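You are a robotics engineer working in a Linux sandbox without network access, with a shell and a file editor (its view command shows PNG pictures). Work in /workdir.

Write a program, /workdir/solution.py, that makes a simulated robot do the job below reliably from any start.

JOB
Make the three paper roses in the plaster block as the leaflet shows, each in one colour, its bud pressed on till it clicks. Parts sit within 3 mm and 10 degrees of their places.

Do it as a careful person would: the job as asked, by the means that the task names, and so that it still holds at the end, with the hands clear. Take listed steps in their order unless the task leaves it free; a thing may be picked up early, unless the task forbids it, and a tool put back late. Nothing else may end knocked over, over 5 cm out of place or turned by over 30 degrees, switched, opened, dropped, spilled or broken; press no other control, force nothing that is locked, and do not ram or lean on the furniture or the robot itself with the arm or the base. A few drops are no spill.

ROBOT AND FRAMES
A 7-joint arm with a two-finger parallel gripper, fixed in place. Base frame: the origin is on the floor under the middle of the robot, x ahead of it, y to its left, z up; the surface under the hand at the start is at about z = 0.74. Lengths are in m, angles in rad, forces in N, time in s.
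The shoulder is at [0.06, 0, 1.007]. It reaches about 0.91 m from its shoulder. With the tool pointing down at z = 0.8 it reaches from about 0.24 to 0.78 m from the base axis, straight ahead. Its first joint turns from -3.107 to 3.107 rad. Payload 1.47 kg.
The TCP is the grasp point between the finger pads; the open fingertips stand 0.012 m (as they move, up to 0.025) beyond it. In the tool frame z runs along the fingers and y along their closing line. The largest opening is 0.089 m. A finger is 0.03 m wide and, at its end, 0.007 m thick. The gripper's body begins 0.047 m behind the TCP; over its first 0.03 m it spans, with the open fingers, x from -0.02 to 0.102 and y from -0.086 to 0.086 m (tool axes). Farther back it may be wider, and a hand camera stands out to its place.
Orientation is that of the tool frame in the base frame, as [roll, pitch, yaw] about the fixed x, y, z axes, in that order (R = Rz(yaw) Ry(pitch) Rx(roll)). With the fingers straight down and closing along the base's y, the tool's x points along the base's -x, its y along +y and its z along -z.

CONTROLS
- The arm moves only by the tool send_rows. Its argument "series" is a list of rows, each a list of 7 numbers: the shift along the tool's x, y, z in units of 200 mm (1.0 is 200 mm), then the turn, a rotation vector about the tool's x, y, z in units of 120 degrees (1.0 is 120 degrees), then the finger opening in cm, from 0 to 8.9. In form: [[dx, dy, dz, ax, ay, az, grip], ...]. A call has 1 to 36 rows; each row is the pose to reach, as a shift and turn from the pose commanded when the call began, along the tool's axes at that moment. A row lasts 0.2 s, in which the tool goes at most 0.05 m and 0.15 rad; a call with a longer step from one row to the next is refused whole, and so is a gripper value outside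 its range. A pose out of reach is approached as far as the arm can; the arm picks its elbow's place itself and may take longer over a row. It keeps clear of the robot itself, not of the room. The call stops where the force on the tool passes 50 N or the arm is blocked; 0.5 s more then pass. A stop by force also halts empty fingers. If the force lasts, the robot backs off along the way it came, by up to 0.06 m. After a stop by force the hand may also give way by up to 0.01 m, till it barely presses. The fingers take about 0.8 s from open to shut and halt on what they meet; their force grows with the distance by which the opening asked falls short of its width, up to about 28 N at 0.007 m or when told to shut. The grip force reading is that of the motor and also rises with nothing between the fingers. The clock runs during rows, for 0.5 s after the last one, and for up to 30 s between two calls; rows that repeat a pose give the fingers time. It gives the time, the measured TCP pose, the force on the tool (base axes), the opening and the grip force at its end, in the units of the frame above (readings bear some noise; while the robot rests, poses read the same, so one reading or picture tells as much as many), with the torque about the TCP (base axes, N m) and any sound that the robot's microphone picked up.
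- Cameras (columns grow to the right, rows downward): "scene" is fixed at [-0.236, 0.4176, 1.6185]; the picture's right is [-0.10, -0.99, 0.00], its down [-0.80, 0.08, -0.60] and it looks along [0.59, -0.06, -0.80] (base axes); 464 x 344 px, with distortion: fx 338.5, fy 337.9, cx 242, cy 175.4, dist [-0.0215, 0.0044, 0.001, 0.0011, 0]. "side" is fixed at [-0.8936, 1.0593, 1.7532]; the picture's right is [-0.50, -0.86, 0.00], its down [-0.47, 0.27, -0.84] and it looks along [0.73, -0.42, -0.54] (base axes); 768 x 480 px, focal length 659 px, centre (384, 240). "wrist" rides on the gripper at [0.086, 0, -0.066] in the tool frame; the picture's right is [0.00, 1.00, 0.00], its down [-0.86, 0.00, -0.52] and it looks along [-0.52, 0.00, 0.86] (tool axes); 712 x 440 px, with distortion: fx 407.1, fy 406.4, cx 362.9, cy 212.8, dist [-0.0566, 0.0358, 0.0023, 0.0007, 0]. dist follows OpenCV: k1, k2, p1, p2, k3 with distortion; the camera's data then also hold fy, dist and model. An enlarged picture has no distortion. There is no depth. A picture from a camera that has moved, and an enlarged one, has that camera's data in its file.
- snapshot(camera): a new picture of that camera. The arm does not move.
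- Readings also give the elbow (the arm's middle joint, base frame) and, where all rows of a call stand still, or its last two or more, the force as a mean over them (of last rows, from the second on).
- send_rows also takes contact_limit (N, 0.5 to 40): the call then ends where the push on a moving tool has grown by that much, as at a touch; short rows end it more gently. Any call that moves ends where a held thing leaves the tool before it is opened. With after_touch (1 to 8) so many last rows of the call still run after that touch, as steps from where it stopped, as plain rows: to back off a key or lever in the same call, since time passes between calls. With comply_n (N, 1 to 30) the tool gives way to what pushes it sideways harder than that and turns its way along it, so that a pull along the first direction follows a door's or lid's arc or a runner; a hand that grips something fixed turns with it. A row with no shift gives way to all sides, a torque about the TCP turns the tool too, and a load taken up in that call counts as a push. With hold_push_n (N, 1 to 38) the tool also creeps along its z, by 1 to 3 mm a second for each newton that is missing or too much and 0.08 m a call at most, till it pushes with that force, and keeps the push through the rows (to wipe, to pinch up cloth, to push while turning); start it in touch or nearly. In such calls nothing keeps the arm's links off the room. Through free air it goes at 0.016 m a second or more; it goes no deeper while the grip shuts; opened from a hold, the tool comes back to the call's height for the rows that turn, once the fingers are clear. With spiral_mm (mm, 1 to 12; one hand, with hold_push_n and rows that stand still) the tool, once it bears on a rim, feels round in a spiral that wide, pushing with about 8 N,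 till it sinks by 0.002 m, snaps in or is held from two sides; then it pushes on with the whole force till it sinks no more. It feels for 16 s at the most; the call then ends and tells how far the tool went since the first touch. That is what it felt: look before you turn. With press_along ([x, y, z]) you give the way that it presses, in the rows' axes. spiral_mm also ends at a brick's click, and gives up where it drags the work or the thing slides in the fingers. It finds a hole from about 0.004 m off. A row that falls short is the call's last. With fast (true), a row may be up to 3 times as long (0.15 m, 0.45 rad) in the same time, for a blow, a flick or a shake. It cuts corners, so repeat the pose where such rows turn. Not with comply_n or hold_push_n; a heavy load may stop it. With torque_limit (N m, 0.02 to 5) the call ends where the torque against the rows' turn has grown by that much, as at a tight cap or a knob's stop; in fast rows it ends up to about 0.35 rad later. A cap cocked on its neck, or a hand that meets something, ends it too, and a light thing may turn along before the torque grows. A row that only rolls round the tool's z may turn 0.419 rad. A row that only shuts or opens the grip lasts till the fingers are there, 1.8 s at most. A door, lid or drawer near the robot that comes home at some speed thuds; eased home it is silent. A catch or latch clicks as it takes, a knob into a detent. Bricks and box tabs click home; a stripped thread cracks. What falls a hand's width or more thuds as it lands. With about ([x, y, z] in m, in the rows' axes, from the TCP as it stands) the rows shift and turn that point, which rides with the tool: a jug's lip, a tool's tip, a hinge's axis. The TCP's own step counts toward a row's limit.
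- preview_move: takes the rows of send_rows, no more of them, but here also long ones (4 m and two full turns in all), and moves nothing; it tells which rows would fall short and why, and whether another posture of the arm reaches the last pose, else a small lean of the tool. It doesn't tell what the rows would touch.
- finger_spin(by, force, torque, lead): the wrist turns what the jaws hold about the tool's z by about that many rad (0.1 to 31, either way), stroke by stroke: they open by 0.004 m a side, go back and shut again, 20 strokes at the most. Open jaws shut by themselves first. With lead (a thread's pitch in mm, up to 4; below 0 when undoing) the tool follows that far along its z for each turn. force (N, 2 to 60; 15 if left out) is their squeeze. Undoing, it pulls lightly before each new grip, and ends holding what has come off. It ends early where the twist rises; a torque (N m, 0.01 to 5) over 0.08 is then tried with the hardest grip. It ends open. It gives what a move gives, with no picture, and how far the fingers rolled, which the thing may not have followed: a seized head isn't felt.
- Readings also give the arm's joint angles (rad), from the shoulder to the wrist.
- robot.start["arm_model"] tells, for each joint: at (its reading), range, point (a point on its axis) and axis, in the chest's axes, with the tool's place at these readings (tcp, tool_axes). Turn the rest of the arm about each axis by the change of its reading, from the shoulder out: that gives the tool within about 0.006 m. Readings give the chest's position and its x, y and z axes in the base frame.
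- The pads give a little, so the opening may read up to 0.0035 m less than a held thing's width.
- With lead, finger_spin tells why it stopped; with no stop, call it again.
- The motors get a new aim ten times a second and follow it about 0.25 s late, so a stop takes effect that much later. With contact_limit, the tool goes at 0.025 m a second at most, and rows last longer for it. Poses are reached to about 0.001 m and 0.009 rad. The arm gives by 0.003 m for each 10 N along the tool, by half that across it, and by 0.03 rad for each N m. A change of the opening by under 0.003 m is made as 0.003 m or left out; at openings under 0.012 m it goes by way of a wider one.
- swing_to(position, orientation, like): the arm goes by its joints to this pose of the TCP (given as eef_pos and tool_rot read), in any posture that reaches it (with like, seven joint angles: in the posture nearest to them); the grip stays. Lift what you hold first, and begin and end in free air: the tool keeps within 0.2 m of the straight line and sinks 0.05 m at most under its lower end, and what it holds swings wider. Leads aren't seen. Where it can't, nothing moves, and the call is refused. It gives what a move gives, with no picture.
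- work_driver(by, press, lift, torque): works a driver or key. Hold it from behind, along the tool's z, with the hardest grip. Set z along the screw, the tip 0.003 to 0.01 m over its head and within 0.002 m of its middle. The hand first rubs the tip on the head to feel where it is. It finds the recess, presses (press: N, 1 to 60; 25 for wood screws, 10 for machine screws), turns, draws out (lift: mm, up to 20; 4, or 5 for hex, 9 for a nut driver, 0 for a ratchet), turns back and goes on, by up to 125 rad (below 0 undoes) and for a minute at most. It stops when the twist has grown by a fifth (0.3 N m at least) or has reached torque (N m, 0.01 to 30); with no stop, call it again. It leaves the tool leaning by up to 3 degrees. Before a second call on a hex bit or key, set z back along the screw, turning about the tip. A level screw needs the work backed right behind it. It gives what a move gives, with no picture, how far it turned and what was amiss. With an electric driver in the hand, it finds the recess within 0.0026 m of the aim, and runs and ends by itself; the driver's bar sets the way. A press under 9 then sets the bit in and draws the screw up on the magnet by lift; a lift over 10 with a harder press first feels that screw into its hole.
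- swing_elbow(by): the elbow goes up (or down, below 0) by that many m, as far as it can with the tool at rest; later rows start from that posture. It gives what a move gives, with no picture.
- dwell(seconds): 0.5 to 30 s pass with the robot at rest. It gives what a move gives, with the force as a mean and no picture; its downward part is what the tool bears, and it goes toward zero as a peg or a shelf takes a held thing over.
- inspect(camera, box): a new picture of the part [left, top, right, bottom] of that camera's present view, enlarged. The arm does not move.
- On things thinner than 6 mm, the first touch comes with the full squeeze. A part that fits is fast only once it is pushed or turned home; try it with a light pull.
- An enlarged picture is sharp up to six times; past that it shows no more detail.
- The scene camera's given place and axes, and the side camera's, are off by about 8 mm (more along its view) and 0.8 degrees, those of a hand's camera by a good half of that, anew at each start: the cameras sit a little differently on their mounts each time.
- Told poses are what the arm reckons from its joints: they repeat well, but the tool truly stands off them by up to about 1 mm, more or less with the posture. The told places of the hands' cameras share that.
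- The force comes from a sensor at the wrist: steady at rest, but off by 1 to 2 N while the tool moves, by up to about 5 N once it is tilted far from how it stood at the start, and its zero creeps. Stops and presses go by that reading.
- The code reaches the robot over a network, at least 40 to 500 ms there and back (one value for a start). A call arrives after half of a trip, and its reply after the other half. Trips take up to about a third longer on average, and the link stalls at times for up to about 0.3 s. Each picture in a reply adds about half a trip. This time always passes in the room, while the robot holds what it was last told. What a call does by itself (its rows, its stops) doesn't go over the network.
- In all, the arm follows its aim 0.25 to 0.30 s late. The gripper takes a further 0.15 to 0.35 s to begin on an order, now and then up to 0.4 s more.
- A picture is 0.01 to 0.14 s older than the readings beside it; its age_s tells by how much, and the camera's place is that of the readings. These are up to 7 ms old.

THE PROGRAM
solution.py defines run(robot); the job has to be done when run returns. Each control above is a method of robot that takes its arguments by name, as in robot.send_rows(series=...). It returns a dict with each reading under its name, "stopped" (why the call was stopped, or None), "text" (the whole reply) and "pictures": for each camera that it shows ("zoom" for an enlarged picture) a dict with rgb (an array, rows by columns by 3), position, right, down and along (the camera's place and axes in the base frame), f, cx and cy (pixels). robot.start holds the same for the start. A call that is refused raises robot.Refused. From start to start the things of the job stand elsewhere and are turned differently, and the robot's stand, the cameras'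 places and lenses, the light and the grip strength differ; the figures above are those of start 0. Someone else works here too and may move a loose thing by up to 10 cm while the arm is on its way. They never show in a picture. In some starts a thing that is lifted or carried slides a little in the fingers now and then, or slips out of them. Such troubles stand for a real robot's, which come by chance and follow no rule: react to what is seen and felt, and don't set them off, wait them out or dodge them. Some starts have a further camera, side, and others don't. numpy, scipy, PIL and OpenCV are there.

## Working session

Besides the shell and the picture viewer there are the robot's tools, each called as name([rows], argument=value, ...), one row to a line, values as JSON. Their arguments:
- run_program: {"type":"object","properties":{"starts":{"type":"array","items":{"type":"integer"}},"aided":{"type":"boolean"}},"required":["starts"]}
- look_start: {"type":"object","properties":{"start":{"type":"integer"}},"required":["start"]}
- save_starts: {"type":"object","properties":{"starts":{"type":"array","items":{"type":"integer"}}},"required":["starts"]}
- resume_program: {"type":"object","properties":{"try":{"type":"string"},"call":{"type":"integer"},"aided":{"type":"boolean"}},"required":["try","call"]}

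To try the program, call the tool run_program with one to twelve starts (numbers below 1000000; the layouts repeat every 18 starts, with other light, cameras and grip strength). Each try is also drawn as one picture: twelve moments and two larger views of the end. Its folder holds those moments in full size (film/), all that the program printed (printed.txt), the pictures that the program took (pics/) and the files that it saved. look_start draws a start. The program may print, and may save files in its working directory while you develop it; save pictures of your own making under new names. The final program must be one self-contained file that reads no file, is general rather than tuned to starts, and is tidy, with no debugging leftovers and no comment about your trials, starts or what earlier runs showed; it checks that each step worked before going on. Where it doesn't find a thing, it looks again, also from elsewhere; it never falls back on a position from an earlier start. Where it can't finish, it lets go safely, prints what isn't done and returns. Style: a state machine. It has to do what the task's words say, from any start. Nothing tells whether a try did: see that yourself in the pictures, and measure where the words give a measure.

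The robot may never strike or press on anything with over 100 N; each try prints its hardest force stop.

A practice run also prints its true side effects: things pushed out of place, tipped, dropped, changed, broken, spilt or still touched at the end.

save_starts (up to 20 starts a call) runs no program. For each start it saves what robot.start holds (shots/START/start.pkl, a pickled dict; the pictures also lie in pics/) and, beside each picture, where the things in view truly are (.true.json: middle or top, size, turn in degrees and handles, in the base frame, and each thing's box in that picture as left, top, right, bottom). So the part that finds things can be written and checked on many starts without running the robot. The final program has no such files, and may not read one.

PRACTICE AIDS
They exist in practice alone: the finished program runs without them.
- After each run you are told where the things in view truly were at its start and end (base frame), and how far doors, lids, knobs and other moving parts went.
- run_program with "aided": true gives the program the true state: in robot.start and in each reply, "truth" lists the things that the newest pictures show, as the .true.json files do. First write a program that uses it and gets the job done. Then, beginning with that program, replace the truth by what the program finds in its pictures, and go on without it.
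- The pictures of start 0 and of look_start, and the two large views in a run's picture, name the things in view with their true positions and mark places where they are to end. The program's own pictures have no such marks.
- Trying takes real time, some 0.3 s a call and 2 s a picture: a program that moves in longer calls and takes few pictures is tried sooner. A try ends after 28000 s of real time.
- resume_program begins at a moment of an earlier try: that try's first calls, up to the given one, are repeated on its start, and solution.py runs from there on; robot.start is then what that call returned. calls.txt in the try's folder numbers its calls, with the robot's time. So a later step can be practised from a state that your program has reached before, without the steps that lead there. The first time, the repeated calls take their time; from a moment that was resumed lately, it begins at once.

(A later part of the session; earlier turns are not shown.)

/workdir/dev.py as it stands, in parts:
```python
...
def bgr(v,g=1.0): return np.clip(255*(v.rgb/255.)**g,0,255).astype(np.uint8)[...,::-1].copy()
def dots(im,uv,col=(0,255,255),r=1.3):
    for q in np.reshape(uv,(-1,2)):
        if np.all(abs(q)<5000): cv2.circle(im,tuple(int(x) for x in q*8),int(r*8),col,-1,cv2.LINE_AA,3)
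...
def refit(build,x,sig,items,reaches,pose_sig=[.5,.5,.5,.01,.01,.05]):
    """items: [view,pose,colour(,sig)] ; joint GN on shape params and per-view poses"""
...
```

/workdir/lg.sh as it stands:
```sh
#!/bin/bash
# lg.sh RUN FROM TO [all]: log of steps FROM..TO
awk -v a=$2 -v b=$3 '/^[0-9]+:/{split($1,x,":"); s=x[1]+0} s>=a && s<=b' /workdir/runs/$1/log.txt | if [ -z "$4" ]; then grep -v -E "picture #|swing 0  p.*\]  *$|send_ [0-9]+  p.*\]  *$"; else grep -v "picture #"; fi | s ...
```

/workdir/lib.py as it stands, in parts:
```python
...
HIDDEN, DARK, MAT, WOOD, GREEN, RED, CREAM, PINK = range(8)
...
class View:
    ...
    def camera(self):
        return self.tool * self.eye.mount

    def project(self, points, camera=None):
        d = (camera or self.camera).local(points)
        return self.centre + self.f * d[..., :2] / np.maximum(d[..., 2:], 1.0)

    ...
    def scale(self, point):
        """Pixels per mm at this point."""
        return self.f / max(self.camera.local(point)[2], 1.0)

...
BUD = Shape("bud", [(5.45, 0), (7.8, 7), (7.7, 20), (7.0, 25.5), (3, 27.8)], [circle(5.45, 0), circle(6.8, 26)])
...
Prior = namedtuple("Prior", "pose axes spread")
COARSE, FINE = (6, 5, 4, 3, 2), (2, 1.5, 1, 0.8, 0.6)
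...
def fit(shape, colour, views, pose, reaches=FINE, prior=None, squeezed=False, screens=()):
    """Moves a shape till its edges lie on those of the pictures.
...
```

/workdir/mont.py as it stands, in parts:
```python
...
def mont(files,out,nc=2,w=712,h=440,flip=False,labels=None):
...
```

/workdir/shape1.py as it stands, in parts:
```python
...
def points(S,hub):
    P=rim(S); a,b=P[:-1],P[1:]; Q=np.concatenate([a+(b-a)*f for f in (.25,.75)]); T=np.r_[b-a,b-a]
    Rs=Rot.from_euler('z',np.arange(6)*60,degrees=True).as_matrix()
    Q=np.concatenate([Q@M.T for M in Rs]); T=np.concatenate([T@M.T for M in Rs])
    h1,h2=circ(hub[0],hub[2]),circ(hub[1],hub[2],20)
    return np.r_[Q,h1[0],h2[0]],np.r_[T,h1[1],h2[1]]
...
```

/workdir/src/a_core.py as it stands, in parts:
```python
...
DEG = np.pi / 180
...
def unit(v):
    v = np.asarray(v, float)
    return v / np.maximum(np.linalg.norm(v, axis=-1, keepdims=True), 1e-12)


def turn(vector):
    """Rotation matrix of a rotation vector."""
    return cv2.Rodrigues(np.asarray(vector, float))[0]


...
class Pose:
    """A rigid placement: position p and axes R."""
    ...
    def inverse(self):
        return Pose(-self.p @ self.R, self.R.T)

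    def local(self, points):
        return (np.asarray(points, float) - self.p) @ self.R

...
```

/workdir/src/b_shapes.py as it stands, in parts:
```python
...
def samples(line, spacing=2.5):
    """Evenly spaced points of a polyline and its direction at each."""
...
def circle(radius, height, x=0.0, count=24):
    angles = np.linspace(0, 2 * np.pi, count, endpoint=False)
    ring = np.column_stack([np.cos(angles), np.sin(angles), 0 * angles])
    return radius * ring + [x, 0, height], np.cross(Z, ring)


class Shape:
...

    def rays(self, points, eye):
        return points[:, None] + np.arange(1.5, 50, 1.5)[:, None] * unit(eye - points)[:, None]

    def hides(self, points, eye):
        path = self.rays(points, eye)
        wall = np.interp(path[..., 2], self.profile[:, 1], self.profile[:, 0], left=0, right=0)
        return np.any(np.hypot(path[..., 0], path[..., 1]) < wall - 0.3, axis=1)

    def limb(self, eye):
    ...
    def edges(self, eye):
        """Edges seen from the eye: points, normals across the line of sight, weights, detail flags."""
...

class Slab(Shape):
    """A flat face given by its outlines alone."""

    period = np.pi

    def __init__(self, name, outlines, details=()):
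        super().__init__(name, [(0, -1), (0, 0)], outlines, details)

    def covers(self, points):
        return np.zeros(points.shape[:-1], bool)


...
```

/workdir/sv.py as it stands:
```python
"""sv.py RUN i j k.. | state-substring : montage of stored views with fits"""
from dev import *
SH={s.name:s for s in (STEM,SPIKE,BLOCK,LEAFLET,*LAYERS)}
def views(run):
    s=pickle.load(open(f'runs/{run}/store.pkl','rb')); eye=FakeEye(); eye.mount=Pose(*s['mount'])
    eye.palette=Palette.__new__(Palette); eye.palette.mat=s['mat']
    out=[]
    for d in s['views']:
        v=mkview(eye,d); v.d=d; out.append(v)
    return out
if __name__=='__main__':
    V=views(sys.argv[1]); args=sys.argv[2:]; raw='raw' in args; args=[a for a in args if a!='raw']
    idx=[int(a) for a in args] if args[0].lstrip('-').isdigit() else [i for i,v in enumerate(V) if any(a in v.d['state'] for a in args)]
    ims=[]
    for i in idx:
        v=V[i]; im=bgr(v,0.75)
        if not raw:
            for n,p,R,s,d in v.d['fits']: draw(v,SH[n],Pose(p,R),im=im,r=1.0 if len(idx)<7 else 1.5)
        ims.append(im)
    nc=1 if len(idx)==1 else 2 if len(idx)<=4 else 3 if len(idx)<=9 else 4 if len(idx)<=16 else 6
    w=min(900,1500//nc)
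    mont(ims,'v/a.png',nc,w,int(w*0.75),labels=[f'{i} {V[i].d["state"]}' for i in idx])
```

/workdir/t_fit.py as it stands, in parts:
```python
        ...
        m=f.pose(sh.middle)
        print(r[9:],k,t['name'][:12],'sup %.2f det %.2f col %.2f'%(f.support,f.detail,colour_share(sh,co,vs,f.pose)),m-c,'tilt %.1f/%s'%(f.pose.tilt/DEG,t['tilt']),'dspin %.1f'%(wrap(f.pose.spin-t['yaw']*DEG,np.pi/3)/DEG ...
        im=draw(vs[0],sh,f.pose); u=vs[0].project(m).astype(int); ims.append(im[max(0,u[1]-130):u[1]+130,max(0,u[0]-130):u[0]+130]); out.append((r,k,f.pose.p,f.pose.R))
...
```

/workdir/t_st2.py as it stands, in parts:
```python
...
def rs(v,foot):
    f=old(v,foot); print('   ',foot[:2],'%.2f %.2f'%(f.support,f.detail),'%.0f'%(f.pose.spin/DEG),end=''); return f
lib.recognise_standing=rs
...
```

```bash
cd /workdir && ./lg.sh 017_start7 16 16 | head -60; python3 sv.py 017_start7 2 3 4 5 6 7 8 9 10 
```

```text
16:locate bud 1 call 680 t 0 real 0
 recognise bud #[0, 1] sup 0.68 det 0.00 n 161 [235.63 760.67 748.39] tilt 89.3 spin 35.6 
16:grasp bud 1 call 684 t 972 real 5
 choose_grasp (0.3s) cost 2.0 open 28 in part: [24.18 0. 15.79] tilt 120.0 spin 180.0 tool [244.53 747.99 772.76] tilt 150.7 spin -54.9
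 fit bud #[2] sup 0.75 det 0.00 n 80 [236.17 760.95 748.55] tilt 88.5 spin 124.4 moved [0.4 0.19 0.36] 1.0deg
 689 send_ 9 {'contact_limit': 4} p [244.5 748.4 773.6] w 27.3 F [-1.3 -0.4 -0.2] 
 fit bud #[3] sup 0.68 det 0.00 n 64 [236.16 760.78 802.44] tilt 85.5 spin 123.7 moved [ 0.06 -0.61 -0.39] 3.0deg
 measure_held (0.0s) held [-0.13 0.17 29.91] axis [-0.83 -0.02 -0.55]
16:align bud 1 call 692 t 983 real 17
16:set_down bud 1 call 692 t 983 real 17
 699 send_ 14 {'contact_limit': 2.5} p [586.1 94.7 780. ] w 15.7 F [-0.1 -1.5 0.5] STOP 13 
16:locate bud 1 call 701 t 1002 real 37
 recognise bud #[4, 5] sup 0.69 det 0.00 n 160 [584.51 77.56 754.67] tilt 87.0 spin -20.0 
16:grasp bud 1 call 707 t 1008 real 44
 choose_grasp (0.7s) cost 0.0 open 28 in part: [20.26 -0. 28. ] tilt 90.0 spin -0.0 tool [584.63 104.45 776.38] tilt 177.0 spin -90.3
 fit bud #[6] sup 0.75 det 0.00 n 92 [584.76 78.77 755.26] tilt 88.2 spin -91.4 moved [0.55 1.22 0.29] 1.7deg
 713 send_ 9 {'contact_limit': 4} p [585.4 106.6 776.5] w 28.4 F [-0.7 -0.7 0. ] 
 fit bud #[7] sup 0.74 det 0.00 n 63 [585.62 78.77 810.21] tilt 91.5 spin -92.2 moved [ 0.74 -0.11 -0.64] 3.3deg
 measure_held (0.0s) held [-29.05 0.07 19.42] axis [1. 0.03 0.08]
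16:align bud 1 call 716 t 1021 real 57
 fit small ring #[8, 9] sup 0.84 det 0.00 n 245 [365.2 426.69 876.41] tilt 1.0 spin 52.8 moved [-0.31 0.53 -1.19] 0.9deg
 fit spike #[8, 9] sup 0.35 det 0.00 n 32 [363.89 429.13 753.51] tilt 0.1 spin 23.5 moved [-0.32 -0.06 -0.12] 0.0deg
 fit bud #[10] sup 0.72 det 0.00 n 63 [287.96 517.89 907.42] tilt 0.6 spin 143.1 moved [ 0.44 -0.32 -0.74] 0.6deg
 measure_held (0.0s) held [-29.8 0.19 19.84] axis [1. 0.02 0.09]
16:insert bud 1 call 725 t 1033 real 76
 bring (0.0s) err [ 0.26 -0.01 -0.08] part err [ 0.1 -0.03 -0.17] at [364.19 428.98 895.45] seat [364.09 429.01 887.63] cost 4.4 x [-0.06 0.07 1. ] z [ 0.8 -0.6 0.09]
 728 send_ 9 {'contact_limit': 3} p [347.6 443. 921.6] w 15.1 F [-0.8 1.1 2.3] STOP 5 
 bring (0.0s) err [-0.04 0.19 -0.18] part err [-0.09 0.2 -0.22] at [365.3 429.21 895.41] seat [364.09 429.01 887.63] cost 4.4 x [-0.06 0.07 1. ] z [ 0.8 -0.6 0.09]
 730 send_ 9 {'contact_limit': 3} p [348.2 443. 921.5] w 15.1 F [-1. 1. 2.4] STOP 5 
 bring (0.0s) err [0.26 0.09 0.02] part err [ 0.21 0.1 -0.02] at [363. 429.11 895.61] seat [364.09 429.01 887.63] cost 4.4 x [-0.06 0.07 1. ] z [ 0.8 -0.6 0.09]
 733 send_ 9 {'contact_limit': 3} p [345.9 442.9 921.5] w 15.1 F [-0.9 1.2 2.4] STOP 5 
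 bring (0.0s) err [ 0.21 -0.14 -0.48] part err [ 0.13 -0.16 -0.52] at [364.88 429.97 895.11] seat [364.09 429.01 887.63] cost 4.4 x [-0.06 0.07 1. ] z [ 0.8 -0.6 0.09]
 735 send_ 9 {'contact_limit': 3} p [348. 443.9 921.3] w 15.1 F [-0.9 1. 2.9] STOP 6 
 bring (0.0s) err [ 0.41 0.21 -0.48] part err [ 0.35 0.21 -0.51] at [363.79 428.09 895.11] seat [364.09 429.01 887.63] cost 4.4 x [-0.06 0.07 1. ] z [ 0.8 -0.6 0.09]
 738 send_ 9 {'contact_limit': 3} p [346.8 442. 921.3] w 15.1 F [-1.2 1. 2.6] STOP 5 
 bring (0.0s) err [ 0.31 -0.14 0.22] part err [ 0.25 -0.14 0.19] at [363.69 429.99 895.81] seat [364.09 429.01 887.63] cost 4.4 x [-0.06 0.07 1. ] z [ 0.8 -0.6 0.09]
 741 send_ 9 {'contact_limit': 3} p [346.5 444.1 921.3] w 15.1 F [-1.2 0.9 2.5] STOP 6 
 bring (0.0s) err [ 0.11 0.01 -0.28] part err [ 0.04 -0.01 -0.31] at [364.78 427.87 895.31] seat [364.09 429.01 887.63] cost 4.4 x [-0.06 0.07 1. ] z [ 0.8 -0.6 0.09]
 743 send_ 9 {'contact_limit': 3} p [347.9 441.9 921.3] w 15.1 F [-1. 1. 2.6] STOP 5 
SETBACK 16:insert bud call 743: the part does not go into its place
16:recover bud 1 call 743 t 1063 real 131
 fit bud #[11] sup 0.74 det 0.00 n 62 [365. 427.84 937.95] tilt 0.3 spin 143.0 moved [ 0.15 -0.08 -0.16] 0.2deg
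 measure_held (0.0s) held [-29.97 0.22 19.93] axis [1. 0.02 0.09]
16:align bud 1 call 746 t 1066 real 138
SETBACK 16:align bud call 746: there is no free way
16:recover bud 1 call 746 t 1066 real 138
 fit bud #[12] sup 0.74 det 0.00 n 62 [365.23 427.63 982.82] tilt 0.4 spin 143.0 moved [ 0.03 0.02 -0.08] 0.2deg
 measure_held (0.0s) held [-30.02 0.21 19.95] axis [1. 0.02 0.09]
16:survey bud 1 call 749 t 1069 real 143
 fit block #[24, 23, 25, 26] sup 0.59 det 0.30 n 378 [363.74 428.59 789.24] tilt 0.0 spin 23.1 moved [-0.53 0.32 0.02] 0.0deg
 fit block #[24, 23, 25, 26] sup 0.59 det 0.29 n 377 [363.75 428.59 789.24] tilt 0.0 spin 23.1 moved [-0.25 0.59 0.02] 3.1deg
 spots [(6, 628, -200, 17, ''), (6, 602, -206, 13, ''), (6, 642, -222, 8, ''), (6, 642, -178, 7, ''), (6, 666, -204, 7, ''), (7, 478, 266, 7, '')]
16:align bud 1 call 783 t 1103 real 199
 fit small ring #[28, 29] sup 0.87 det 0.17 n 230 [367.99 426.22 876.95] tilt 2.5 spin 52.7 moved [ 2.98 -0.6 0.53] 1.3deg
 fit spike #[28, 29] sup 0.88 det 0.00 n 40 [366.86 427.24 753.38] tilt 0.1 spin 23.5 moved [-0.12 -1.57 -0.78] 0.0deg
 fit bud #[30] sup 0.75 det 0.00 n 61 [459.07 404.81 897.64] tilt 0.2 spin -36.9 moved [ 0.09 0.02 -0.03] 0.2deg
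 measure_held (0.0s) held [-30.04 0.25 19.91] axis [1. 0.02 0.09]
16:insert bud 1 call 788 t 1110 real 210
 bring (0.0s) err [ 0.2 -0.06 -0.28] part err [ 0.31 -0.1 -0.38] at [367.08 426.84 895. ] seat [366.76 426.95 885.38] cost 3.3 x [ 0.06 -0.07 1. ] z [-0.8 0.6 0.09]
 792 send_ 9 {'contact_limit': 3} p [384.3 412.9 922. ] w 15.1 F [-2.9 -0.5 1.1] STOP 5 
```

View /workdir/v/a.png

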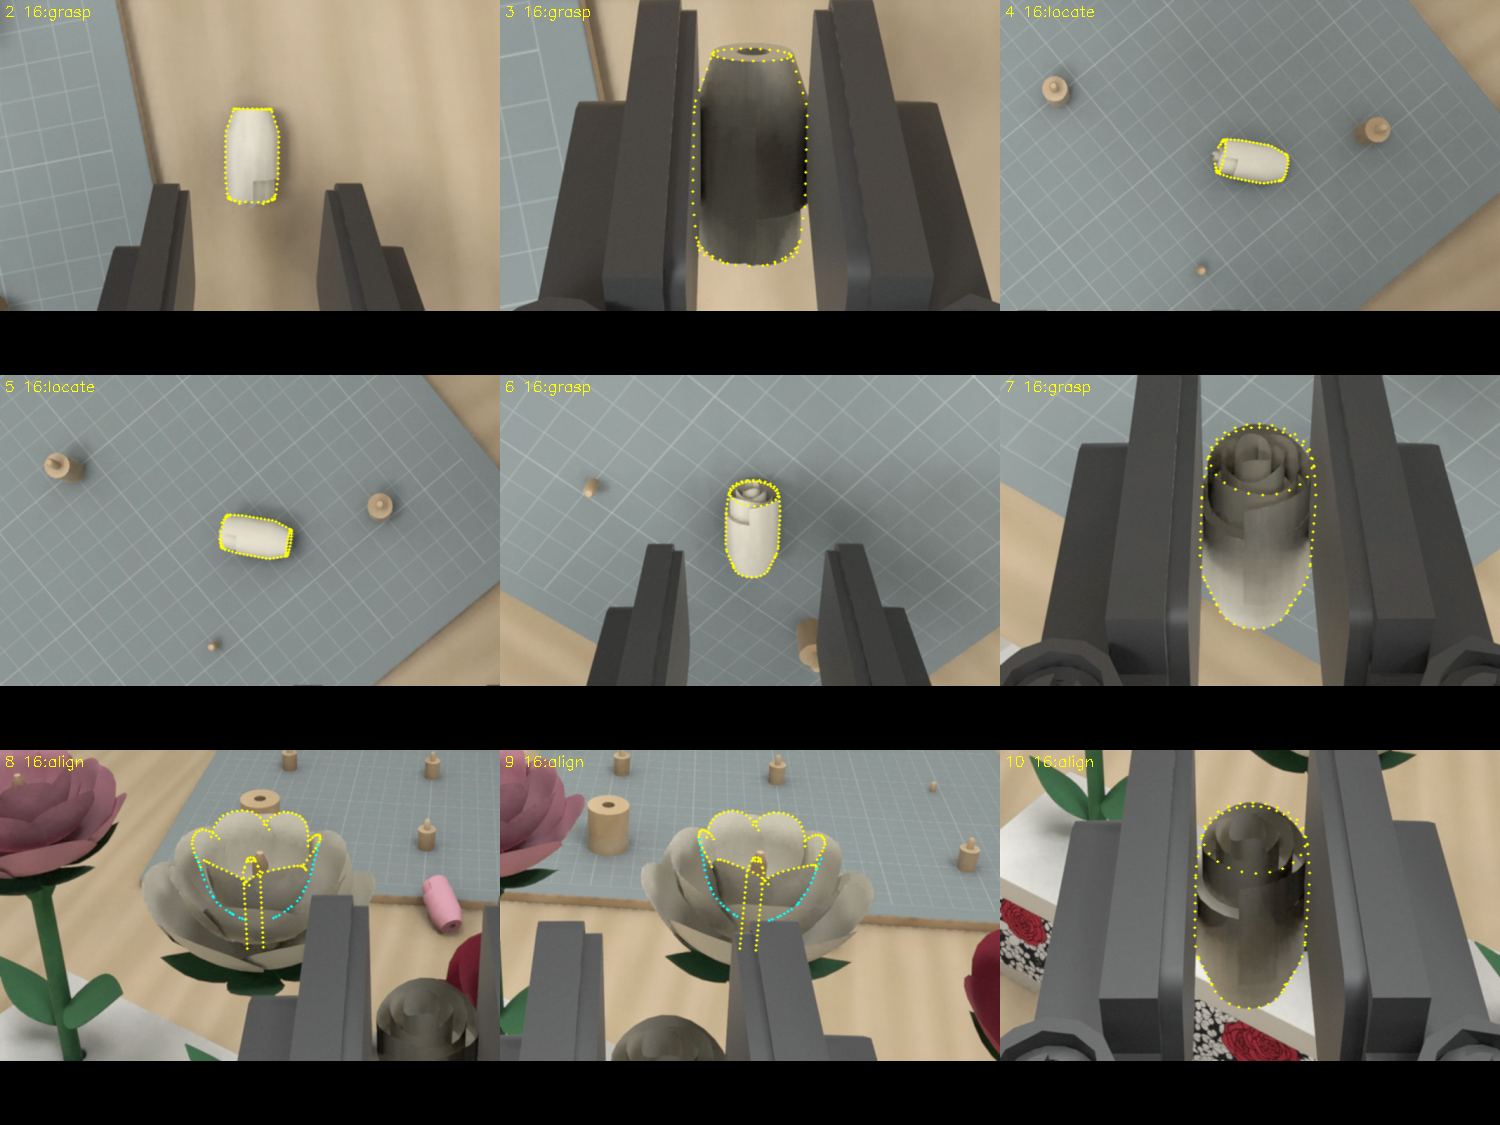

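```bash
cd /workdir && ./lg.sh 017_start7 16 16 | tail -n +58 | cut -c1-140; python3 sv.py 017_start7 28 29 30 11 raw
```

```text
16:insert bud 1 call 788 t 1110 real 210
 bring (0.0s) err [ 0.2 -0.06 -0.28] part err [ 0.31 -0.1 -0.38] at [367.08 426.84 895. ] seat [366.76 426.95 885.38] cost 3.3 x [ 0.06 -0.0
 792 send_ 9 {'contact_limit': 3} p [384.3 412.9 922. ] w 15.1 F [-2.9 -0.5 1.1] STOP 5 
 bring (0.0s) err [ 0.1 -0.26 -0.18] part err [ 0.2 -0.32 -0.28] at [368.26 426.62 895.1 ] seat [366.76 426.95 885.38] cost 3.3 x [ 0.06 -0.
 795 send_ 9 {'contact_limit': 3} p [385.8 413. 921.6] w 15.1 F [-2.7 -0.6 0. ] STOP 5 
 bring (0.0s) err [ 0.4 -0.36 0.02] part err [ 0.53 -0.39 -0.08] at [365.99 426.56 895.3 ] seat [366.76 426.95 885.38] cost 3.3 x [ 0.06 -0.
 800 send_ 9 {'contact_limit': 3} p [383.4 412.9 922. ] w 15.1 F [-2.7 -0.7 1.4] STOP 5 
 bring (0.0s) err [0.25 0.01 0.12] part err [ 0.35 -0.05 0.02] at [367.76 428.02 895.4 ] seat [366.76 426.95 885.38] cost 3.3 x [ 0.06 -0.07
 802 send_ 9 {'contact_limit': 3} p [385.3 413.9 922. ] w 15.1 F [-2.7 -0.7 1.5] STOP 5 
 bring (0.0s) err [-0.25 -0.73 -0.38] part err [-0.13 -0.77 -0.48] at [365.99 425.06 894.9 ] seat [366.76 426.95 885.38] cost 3.3 x [ 0.06 -
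 807 send_ 9 {'contact_limit': 3} p [383.6 411.3 922.1] w 15.1 F [-2.8 -0.8 1.1] STOP 5 
 bring (0.0s) err [ 0.15 -0.29 -0.28] part err [ 0.25 -0.35 -0.38] at [366.36 427.72 895. ] seat [366.76 426.95 885.38] cost 3.3 x [ 0.06 -0
 811 send_ 9 {'contact_limit': 3} p [383.6 413.6 922. ] w 15.1 F [-2.7 -0.6 0.9] STOP 5 
 bring (0.0s) err [ 0.15 -0.43 0.22] part err [ 0.28 -0.46 0.12] at [367.69 425.36 895.5 ] seat [366.76 426.95 885.38] cost 3.3 x [ 0.06 -0.
 816 send_ 9 {'contact_limit': 3} p [384.9 411.3 921.8] w 15.1 F [-2.8 -0.8 0.8] STOP 5 
SETBACK 16:insert bud call 816: the part does not go into its place
16:give_up bud 1 call 816 t 1158 real 288
16:set_down bud 1 call 816 t 1158 real 288
 822 send_ 14 {'contact_limit': 2.5} p [544.8 181.3 776.6] w 15.1 F [-1.4 -0.5 0.8] STOP 14 
END left 5 calls 825 pictures 31 t 1175 real 308 cpu 7
```

View /workdir/v/a.png

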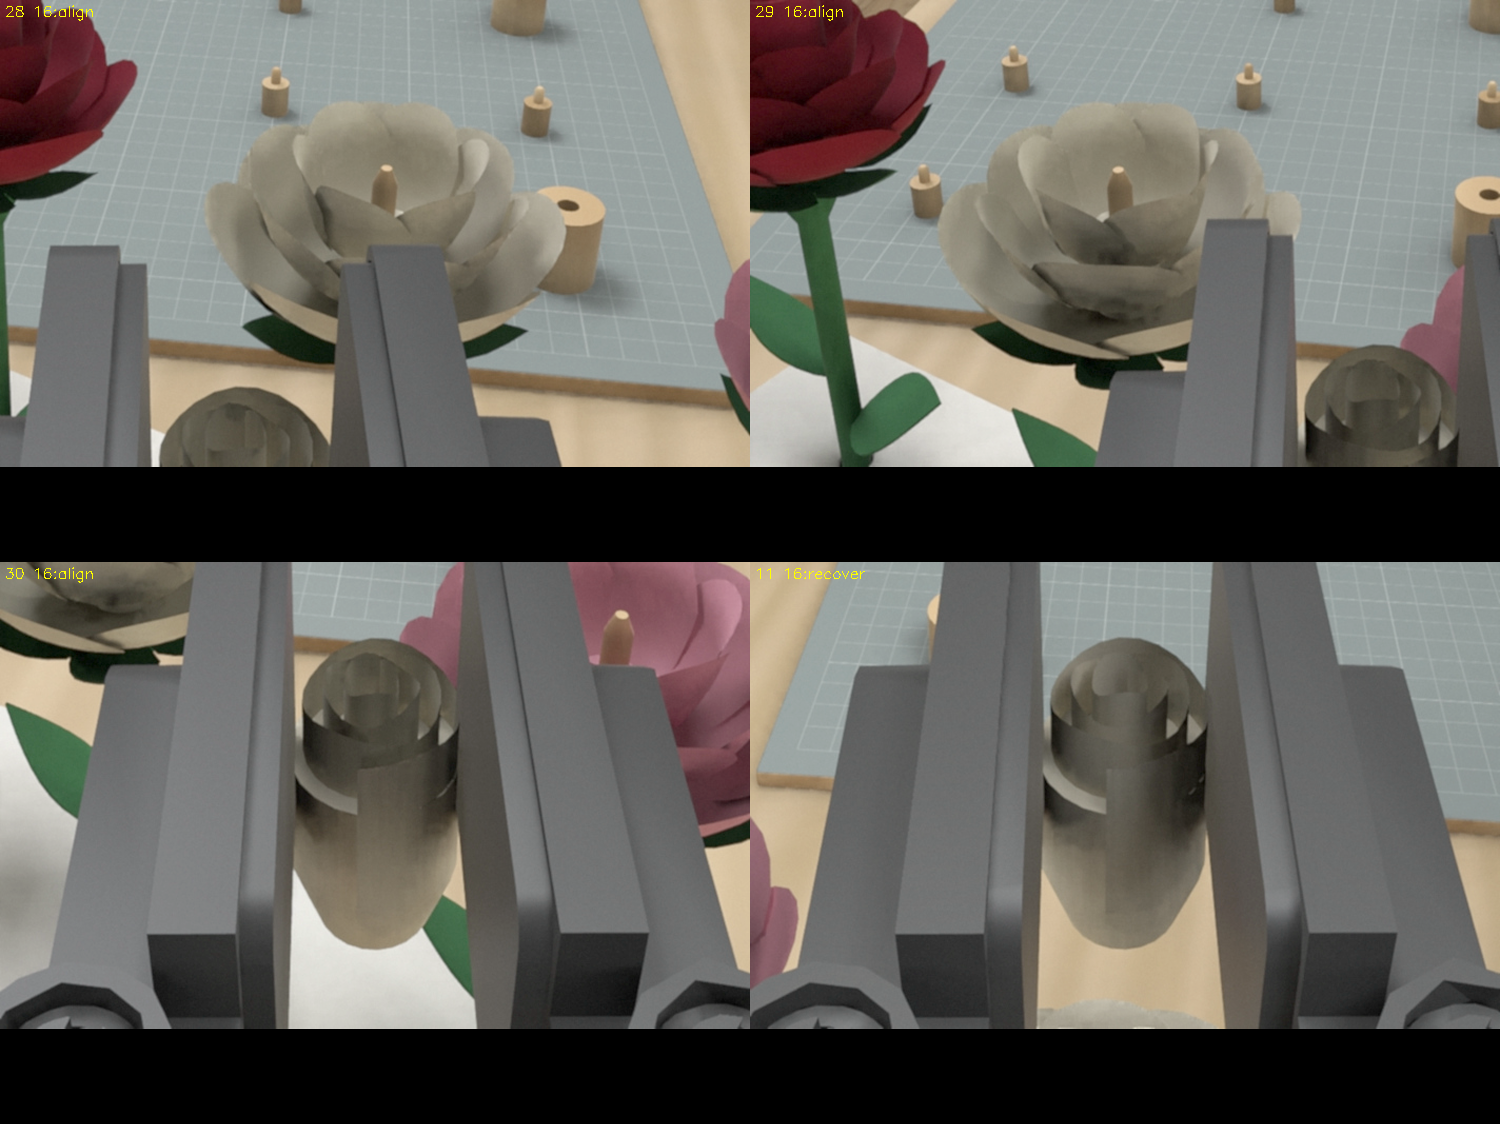

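```bash
cd /workdir && cat > t_bud2.py <<'E'
from sv import *
ims=[];lab=[]
for run,idx in (('016_start7',[0,1,2,9,10]),('017_start7',[2,3,4,5,6,7,30])):
    V=views(run)
    for i in idx:
        v=V[i]; n,p,R,s,d=v.d['fits'][-1]; c=Pose(p,R)(BUD.middle); uv=v.project(c); h=v.scale(c)*19
        M=np.array([[1,0,-(uv[0]-h)],[0,1,-(uv[1]-h)]])*(375/(2*h))
        ims.append(cv2.warpAffine(bgr(v,0.6),M,(375,375),flags=cv2.INTER_CUBIC)); lab.append(f'{run[:3]} {i} {v.scale(c):.1f}')
mont(ims,'v/a.png',4,375,375,labels=lab)
E
python3 t_bud2.py
```

```text
(no output)
```

View /workdir/v/a.png

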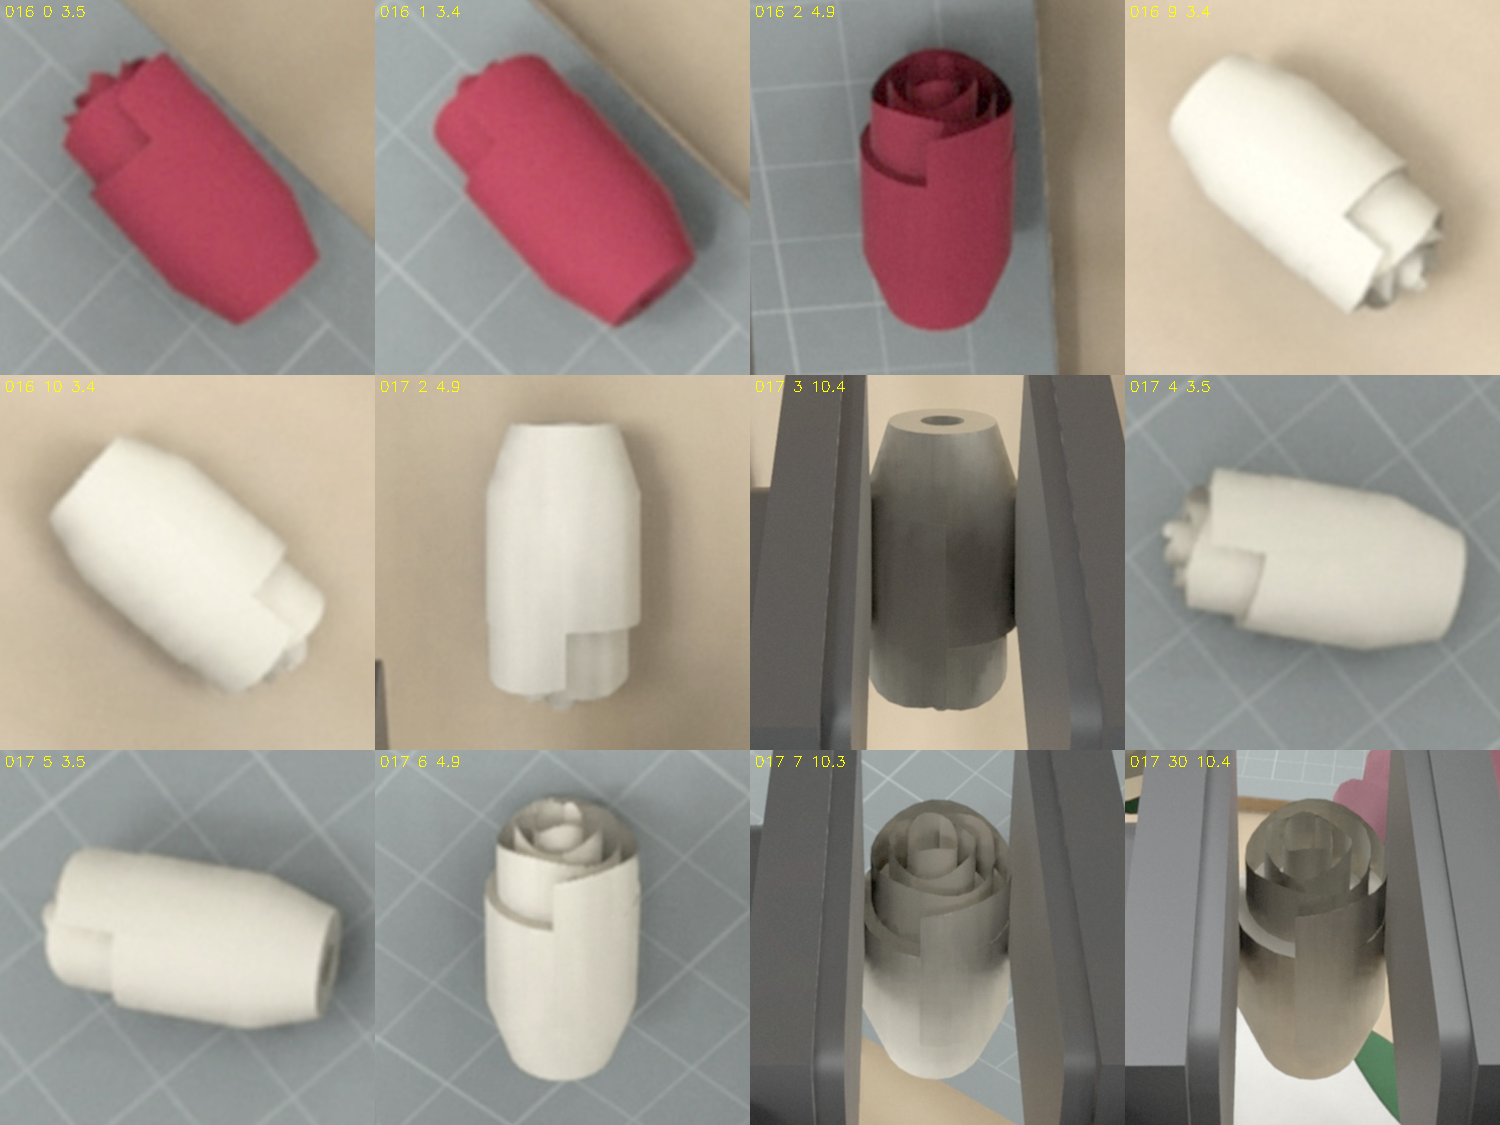

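```bash
cd /workdir && python3 - <<'E'
p='src/b_shapes.py'; s=open(p).read()
s=s.replace('''    def rays(self, points, eye):
        return points[:, None] + np.arange(1.5, 50, 1.5)[:, None] * unit(eye - points)[:, None]

    def hides(self, points, eye):
        path = self.rays(points, eye)
        wall = np.interp(path[..., 2], self.profile[:, 1], self.profile[:, 0], left=0, right=0)
        return np.any(np.hypot(path[..., 0], path[..., 1]) < wall - 0.3, axis=1)
''','''    def wall(self, points):
        """The part's radius at the height and in the direction of these points."""
        return np.interp(points[..., 2], self.profile[:, 1], self.profile[:, 0], left=0, right=0)

    def rays(self, points, eye):
        return points[:, None] + np.arange(1.5, 50, 1.5)[:, None] * unit(eye - points)[:, None]

    def hides(self, points, eye):
        path = self.rays(points, eye)
        return np.any(np.hypot(path[..., 0], path[..., 1]) < self.wall(path) - 0.3, axis=1)
''')
s=s.replace('''class Slab(Shape):''','''class Roll(Shape):
    """A round body that ends in a rolled strip. The strip's top is given every 45 degrees from its outer end."""

    def __init__(self, name, profile, pitch, tops):
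        self.outer, self.shoulder = profile[-1]
        self.pitch, self.tops = pitch, (np.arange(len(tops)) * np.pi / 4, tops)
        angles = np.linspace(0, self.tops[0][-1], 41)
        radii = self.outer - pitch * angles / (2 * np.pi)
        edge = np.column_stack([radii * np.cos(angles), radii * np.sin(angles), np.interp(angles, *self.tops)])
        rim = circle(self.outer, self.shoulder)
        super().__init__(name, [*profile, (self.outer, max(tops))], [circle(*profile[0]), samples(edge, 1.8)],
                         [(rim[0][13:], rim[1][13:]), samples([rim[0][0], edge[0]], 1.0)])
        strip = self.surface[:, 0, 2] > self.shoulder
        self.surface[strip, :, :2] *= 1 - pitch / self.outer * np.linspace(0, 1, 37)[:, None]

    def covers(self, points):
        return points[..., 2] < np.interp(np.arctan2(points[..., 1], points[..., 0]) % (2 * np.pi), *self.tops)

    def wall(self, points):
        turns = np.arctan2(points[..., 1], points[..., 0]) / (2 * np.pi) % 1
        return (super().wall(points) - self.pitch * turns * (points[..., 2] > self.shoulder)) * self.covers(points)


class Slab(Shape):''')
open(p,'w').write(s)
E
cat > t_bud3.py <<'E'
from sv import *
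def build(x): return Roll('bud',[(x[0],0),(x[1],x[2]),(x[1],x[3])],x[4],list(x[5:]))
x=np.array([5.45,7.8,7,20,1.5,24,25.5,26,26,26,26,26,26,26,26])
items=[]
for run,idx,co in (('016_start7',[0,1,2,3,6],RED),('016_start7',[9,10],CREAM),('017_start7',[0,1,2,3,4,5,6,7,10,11,12,30],CREAM)):
    V=views(run)
    for i in idx:
        v=V[i]; n,p,R,s,d=v.d['fits'][-1]; p0=Pose(p,R); sh=build(x)
        rs=[fit(sh,co,[v],Pose(p,R@turn(Z*a*DEG)),FINE,Prior(Pose(p,R@turn(Z*a*DEG)),np.eye(3),[1,1,1,.3,.3,.3])) for a in range(0,360,15)]
        r=max(rs,key=merit); items.append([v,r.pose,co,[1,1,1,.2,.2,.2]]); v.name=f'{run[:3]} {i}'
for it in range(3):
    x=refit(build,x,[.3,.3,1,1,.5]+[1]*10,items,(1.5,1,.8,.6,.5)); print(x)
sh=build(x); ims=[];lab=[]
for v,pose,co,_ in items:
    r=fit(sh,co,[v],pose,FINE); pose=r.pose
    h_=v.tool.inverse()*pose
    print(v.name,'%.2f %.2f'%(r.support,r.detail),pose(BUD.middle),'tilt %.1f'%(pose.tilt/DEG),'held',h_.p,h_.axis)
    c=pose(BUD.middle); uv=v.project(c); h=v.scale(c)*19; k=300/(2*h)
    M=np.array([[1,0,-(uv[0]-h)],[0,1,-(uv[1]-h)]])*k
    im=cv2.warpAffine(bgr(v,0.6),M,(300,300),flags=cv2.INTER_CUBIC)
    P,N,W,D=sh.edges(pose.local(v.camera.p)); dots(im,(v.project(pose(P))-uv+h)*k,(255,0,0),1.0)
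    ims.append(im); lab.append(v.name)
mont(ims,'v/a.png',5,300,300,labels=lab)
E
python3 t_bud3.py
```

```text
[ 5.42  7.71  6.93 19.96  1.63 25.53 26.13 25.74 25.99 26.1  26.37 25.94 26.41 26.35 26.47]
[ 5.42  7.71  6.95 19.98  1.64 26.03 26.24 25.62 25.91 26.19 26.41 25.82 26.55 26.46 26.47]
[ 5.43  7.71  6.99 19.98  1.64 26.09 26.26 25.52 25.85 26.19 26.38 25.71 26.61 26.55 26.43]
016 0 0.76 0.67 [644.9   30.64 754.29] tilt 93.4 held [-33.49  60.67 159.99] [ 0.62 -0.65  0.45]
016 1 0.82 0.63 [644.81  30.03 754.5 ] tilt 88.9 held [-33.85 -48.31 161.84] [ 0.65 -0.66  0.37]
016 2 0.76 0.48 [645.81  30.1  754.21] tilt 89.1 held [-27.6    1.04  66.3 ] [ 1.   -0.01 -0.01]
016 3 0.81 0.66 [646.22  30.22 809.51] tilt 89.3 held [-27.9   -0.07  21.04] [ 1.    0.02 -0.  ]
016 6 0.82 0.69 [203.5  444.33 914.17] tilt 3.1 held [-28.31   0.02  21.2 ] [ 1.    0.02 -0.01]
016 9 0.68 0.48 [243.78 749.93 747.81] tilt 95.0 held [-14.19 -68.99 180.11] [-0.6   0.75 -0.26]
016 10 0.84 0.64 [244.02 749.26 747.1 ] tilt 89.3 held [-14.69  40.96 181.14] [-0.56  0.75 -0.35]
017 0 0.64 0.57 [241.58 750.94 740.57] tilt 94.0 held [-16.08 -71.28 186.21] [-0.61  0.74 -0.28]
017 1 0.82 0.66 [243.92 749.57 747.73] tilt 89.3 held [-15.25  40.46 180.82] [-0.56  0.75 -0.35]
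017 2 0.86 0.77 [244.04 749.57 748.62] tilt 87.8 held [ 1.67  0.23 73.71] [-0.85 -0.   -0.52]
017 3 0.65 0.55 [245.01 748.18 799.69] tilt 80.8 held [-4.03 -0.13 33.42] [-0.78  0.02 -0.62]
017 4 0.66 0.38 [585.25  90.32 751.27] tilt 94.3 held [-26.26  68.17 165.43] [ 0.13 -0.98  0.16]
017 5 0.85 0.73 [584.36  90.72 756.13] tilt 89.6 held [-24.67 -41.98 162.06] [ 0.15 -0.98  0.09]
017 6 0.86 0.66 [585.04  92.27 755.29] tilt 89.3 held [-27.45   0.97  64.57] [1.   0.   0.04]
017 7 0.78 0.53 [585.91  92.98 810.53] tilt 89.2 held [-28.73   0.18  19.31] [1.   0.01 0.04]
017 10 0.80 0.72 [288.07 518.22 920.99] tilt 2.7 held [-30.14   0.34  20.15] [ 1.   -0.    0.05]
017 11 0.80 0.70 [364.23 428.67 952.65] tilt 2.7 held [-29.12   0.24  19.5 ] [1.   0.01 0.04]
017 12 0.74 0.47 [364.13 428.94 998.14] tilt 3.3 held [-28.49   0.26  19.11] [ 1.   -0.01  0.04]
017 30 0.81 0.71 [459.97 403.86 912.54] tilt 2.8 held [-28.97   0.29  19.34] [1.   0.01 0.04]
```

View /workdir/v/a.png

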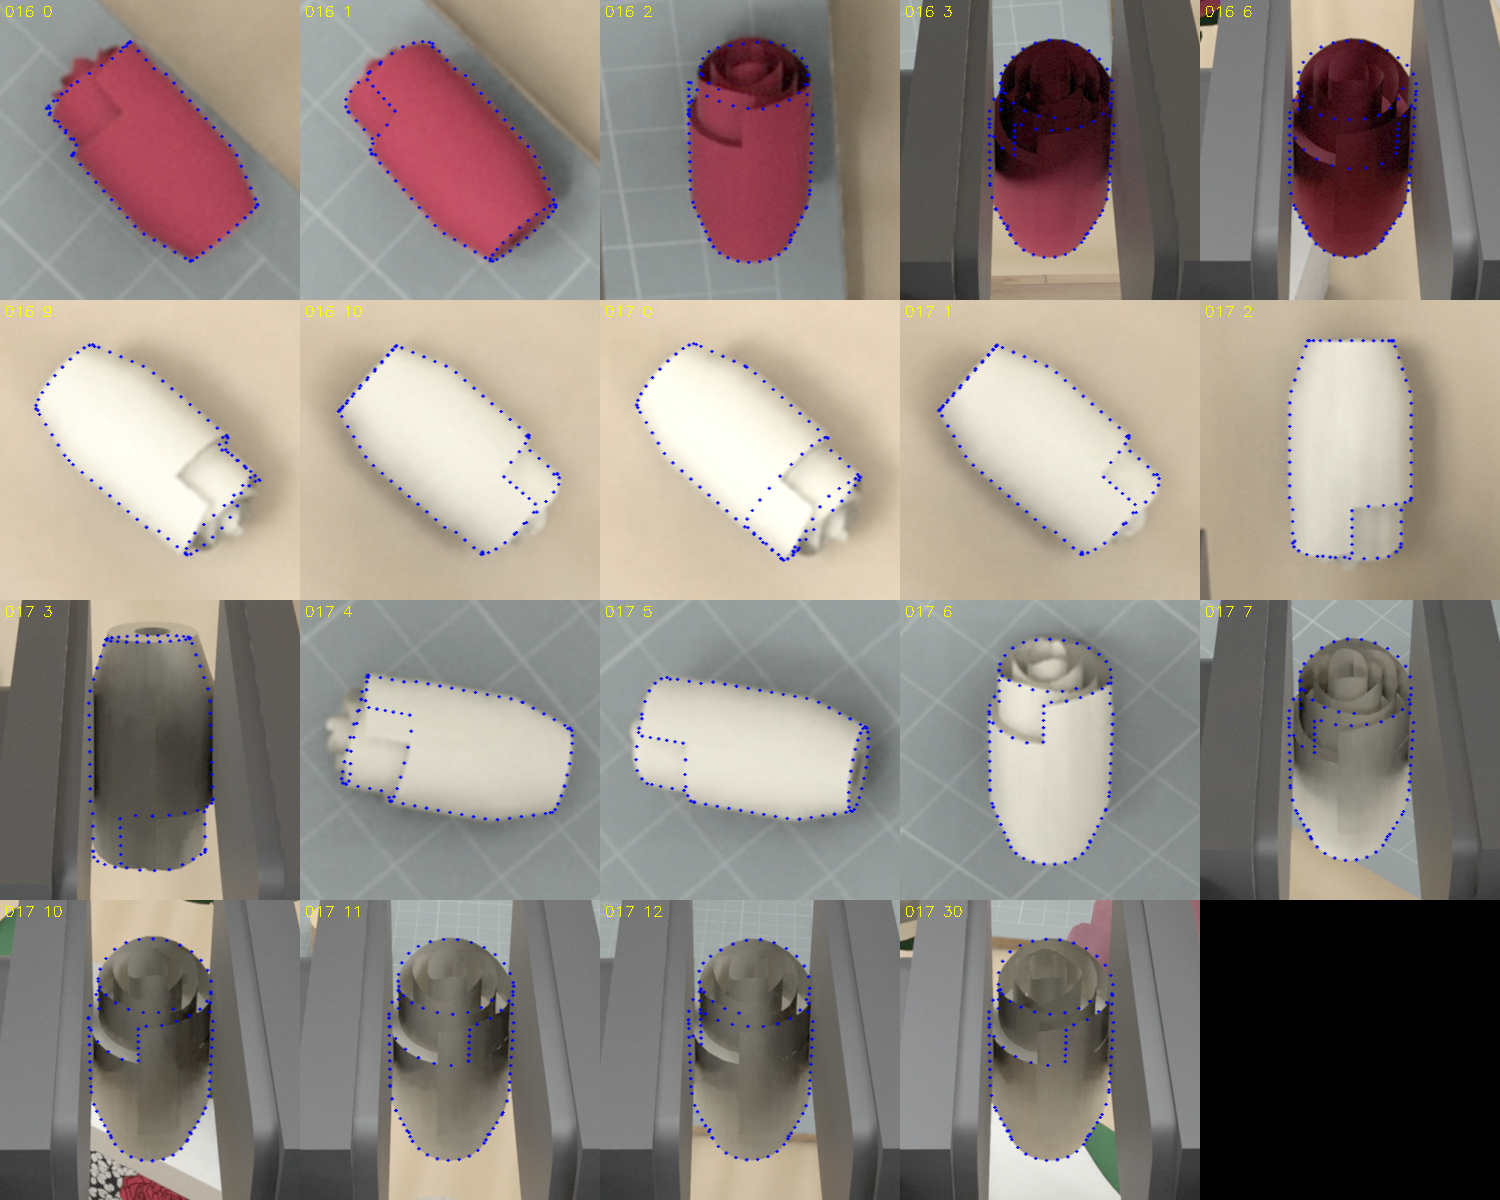

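```bash
cd /workdir && sed -i 's/given every 45 degrees/given every 30 degrees/; s#np.arange(len(tops)) \* np.pi / 4#np.arange(len(tops)) * 30 * DEG#' src/b_shapes.py && python3 - <<'E'
s=open('t_bud3.py').read()
s=s.replace("x=np.array([5.45,7.8,7,20,1.5,24,25.5,26,26,26,26,26,26,26,26])","x=np.array([5.42,7.71,7,20,1.63,25,25.8]+[26.]*13)").replace("[1]*10","[1]*15")
a=s.index("        rs=[fit"); b=s.index("for it in range(3)")
s=s[:a]+'''        up=Z if v.scale(p)<8 else v.tool.R@np.array([0,0.,-1])
        u=p0.R.T@up; p0=Pose(p,R@turn(Z*np.arctan2(u[1],u[0])))
        rs=[fit(sh,co,[v],q,FINE,Prior(q,np.eye(3),[1,1,1,.05,.05,.05])) for q in [Pose(p,p0.R@turn(Z*a*DEG)) for a in (-12,-6,0,6,12)]]
        r=max(rs,key=merit); items.append([v,r.pose,co,[1,1,1,.05,.05,.05]]); v.name=f'{run[:3]} {i}'
'''+s[b:]
s=s.replace("    r=fit(sh,co,[v],pose,FINE);","    r=fit(sh,co,[v],pose,FINE,Prior(pose,np.eye(3),[2,2,2,.1,.1,.1]));")
open('t_bud3.py','w').write(s)
E
python3 t_bud3.py
```

```text
[ 5.42  7.71  6.97 19.92  1.6  25.55 26.2  26.04 25.   25.43 25.9  26.62 26.27 25.59 25.17 26.07 26.93 26.78 25.9  25.82]
[ 5.42  7.72  7.   19.94  1.58 25.61 26.26 26.09 24.79 25.25 25.85 26.56 26.25 25.47 24.93 26.14 26.98 26.83 25.97 25.86]
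[ 5.42  7.72  7.03 19.96  1.56 25.58 26.29 26.11 24.83 24.9  25.84 26.46 26.25 25.34 24.88 26.17 27.   26.85 25.99 25.94]
016 0 0.88 0.74 [645.06  30.48 753.36] tilt 89.5 held [-34.26  60.98 161.72] [ 0.65 -0.66  0.38]
016 1 0.84 0.65 [644.83  30.08 754.15] tilt 88.8 held [-34.04 -48.38 162.15] [ 0.65 -0.66  0.37]
016 2 0.92 0.79 [645.94  30.24 754.36] tilt 89.4 held [-27.4    1.03  66.07] [ 1.   -0.01 -0.  ]
016 3 0.87 0.69 [646.04  30.04 809.32] tilt 89.5 held [-28.16  -0.08  21.18] [ 1.    0.02 -0.  ]
016 6 0.91 0.73 [203.55 444.44 914.27] tilt 3.1 held [-28.21   0.07  21.09] [ 1.    0.01 -0.  ]
016 9 0.76 0.73 [243.78 749.8  747.99] tilt 89.9 held [-14.74 -68.93 181.01] [-0.56  0.75 -0.35]
016 10 0.85 0.71 [243.92 749.22 747.48] tilt 89.3 held [-14.54  40.9  180.82] [-0.56  0.75 -0.35]
017 0 0.76 0.69 [242.87 749.65 746.38] tilt 92.0 held [-14.17 -69.79 181.13] [-0.59  0.74 -0.31]
017 1 0.82 0.72 [243.92 749.58 747.73] tilt 89.3 held [-15.25  40.46 180.82] [-0.56  0.75 -0.35]
017 2 0.90 0.79 [243.98 749.63 748.61] tilt 89.0 held [ 1.88  0.23 73.51] [-0.86 -0.01 -0.5 ]
017 3 0.69 0.72 [244.27 749.42 802.1 ] tilt 87.5 held [-0.66  0.22 30.7 ] [-0.85  0.   -0.53]
017 4 0.87 0.78 [584.84  91.3  754.47] tilt 90.3 held [-25.21  67.19 163.45] [ 0.15 -0.98  0.1 ]
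017 5 0.86 0.77 [584.38  90.75 756.  ] tilt 89.7 held [-24.73 -42.   162.17] [ 0.15 -0.98  0.09]
017 6 0.88 0.72 [585.03  92.35 755.35] tilt 89.4 held [-27.37   0.97  64.48] [1.   0.   0.04]
017 7 0.88 0.76 [585.89  92.6  810.26] tilt 89.4 held [-29.12   0.21  19.51] [1.   0.   0.05]
017 10 0.86 0.72 [287.71 518.53 921.56] tilt 2.7 held [-29.54   0.3   19.75] [1.   0.   0.05]
017 11 0.85 0.72 [364.48 428.56 952.33] tilt 2.6 held [-29.45   0.3   19.67] [ 1.   -0.    0.05]
017 12 0.80 0.66 [364.41 428.49 997.6 ] tilt 2.7 held [-29.07   0.24  19.46] [1.   0.01 0.04]
017 30 0.83 0.72 [459.8  404.01 912.33] tilt 2.4 held [-29.2    0.27  19.47] [1.   0.01 0.05]
```

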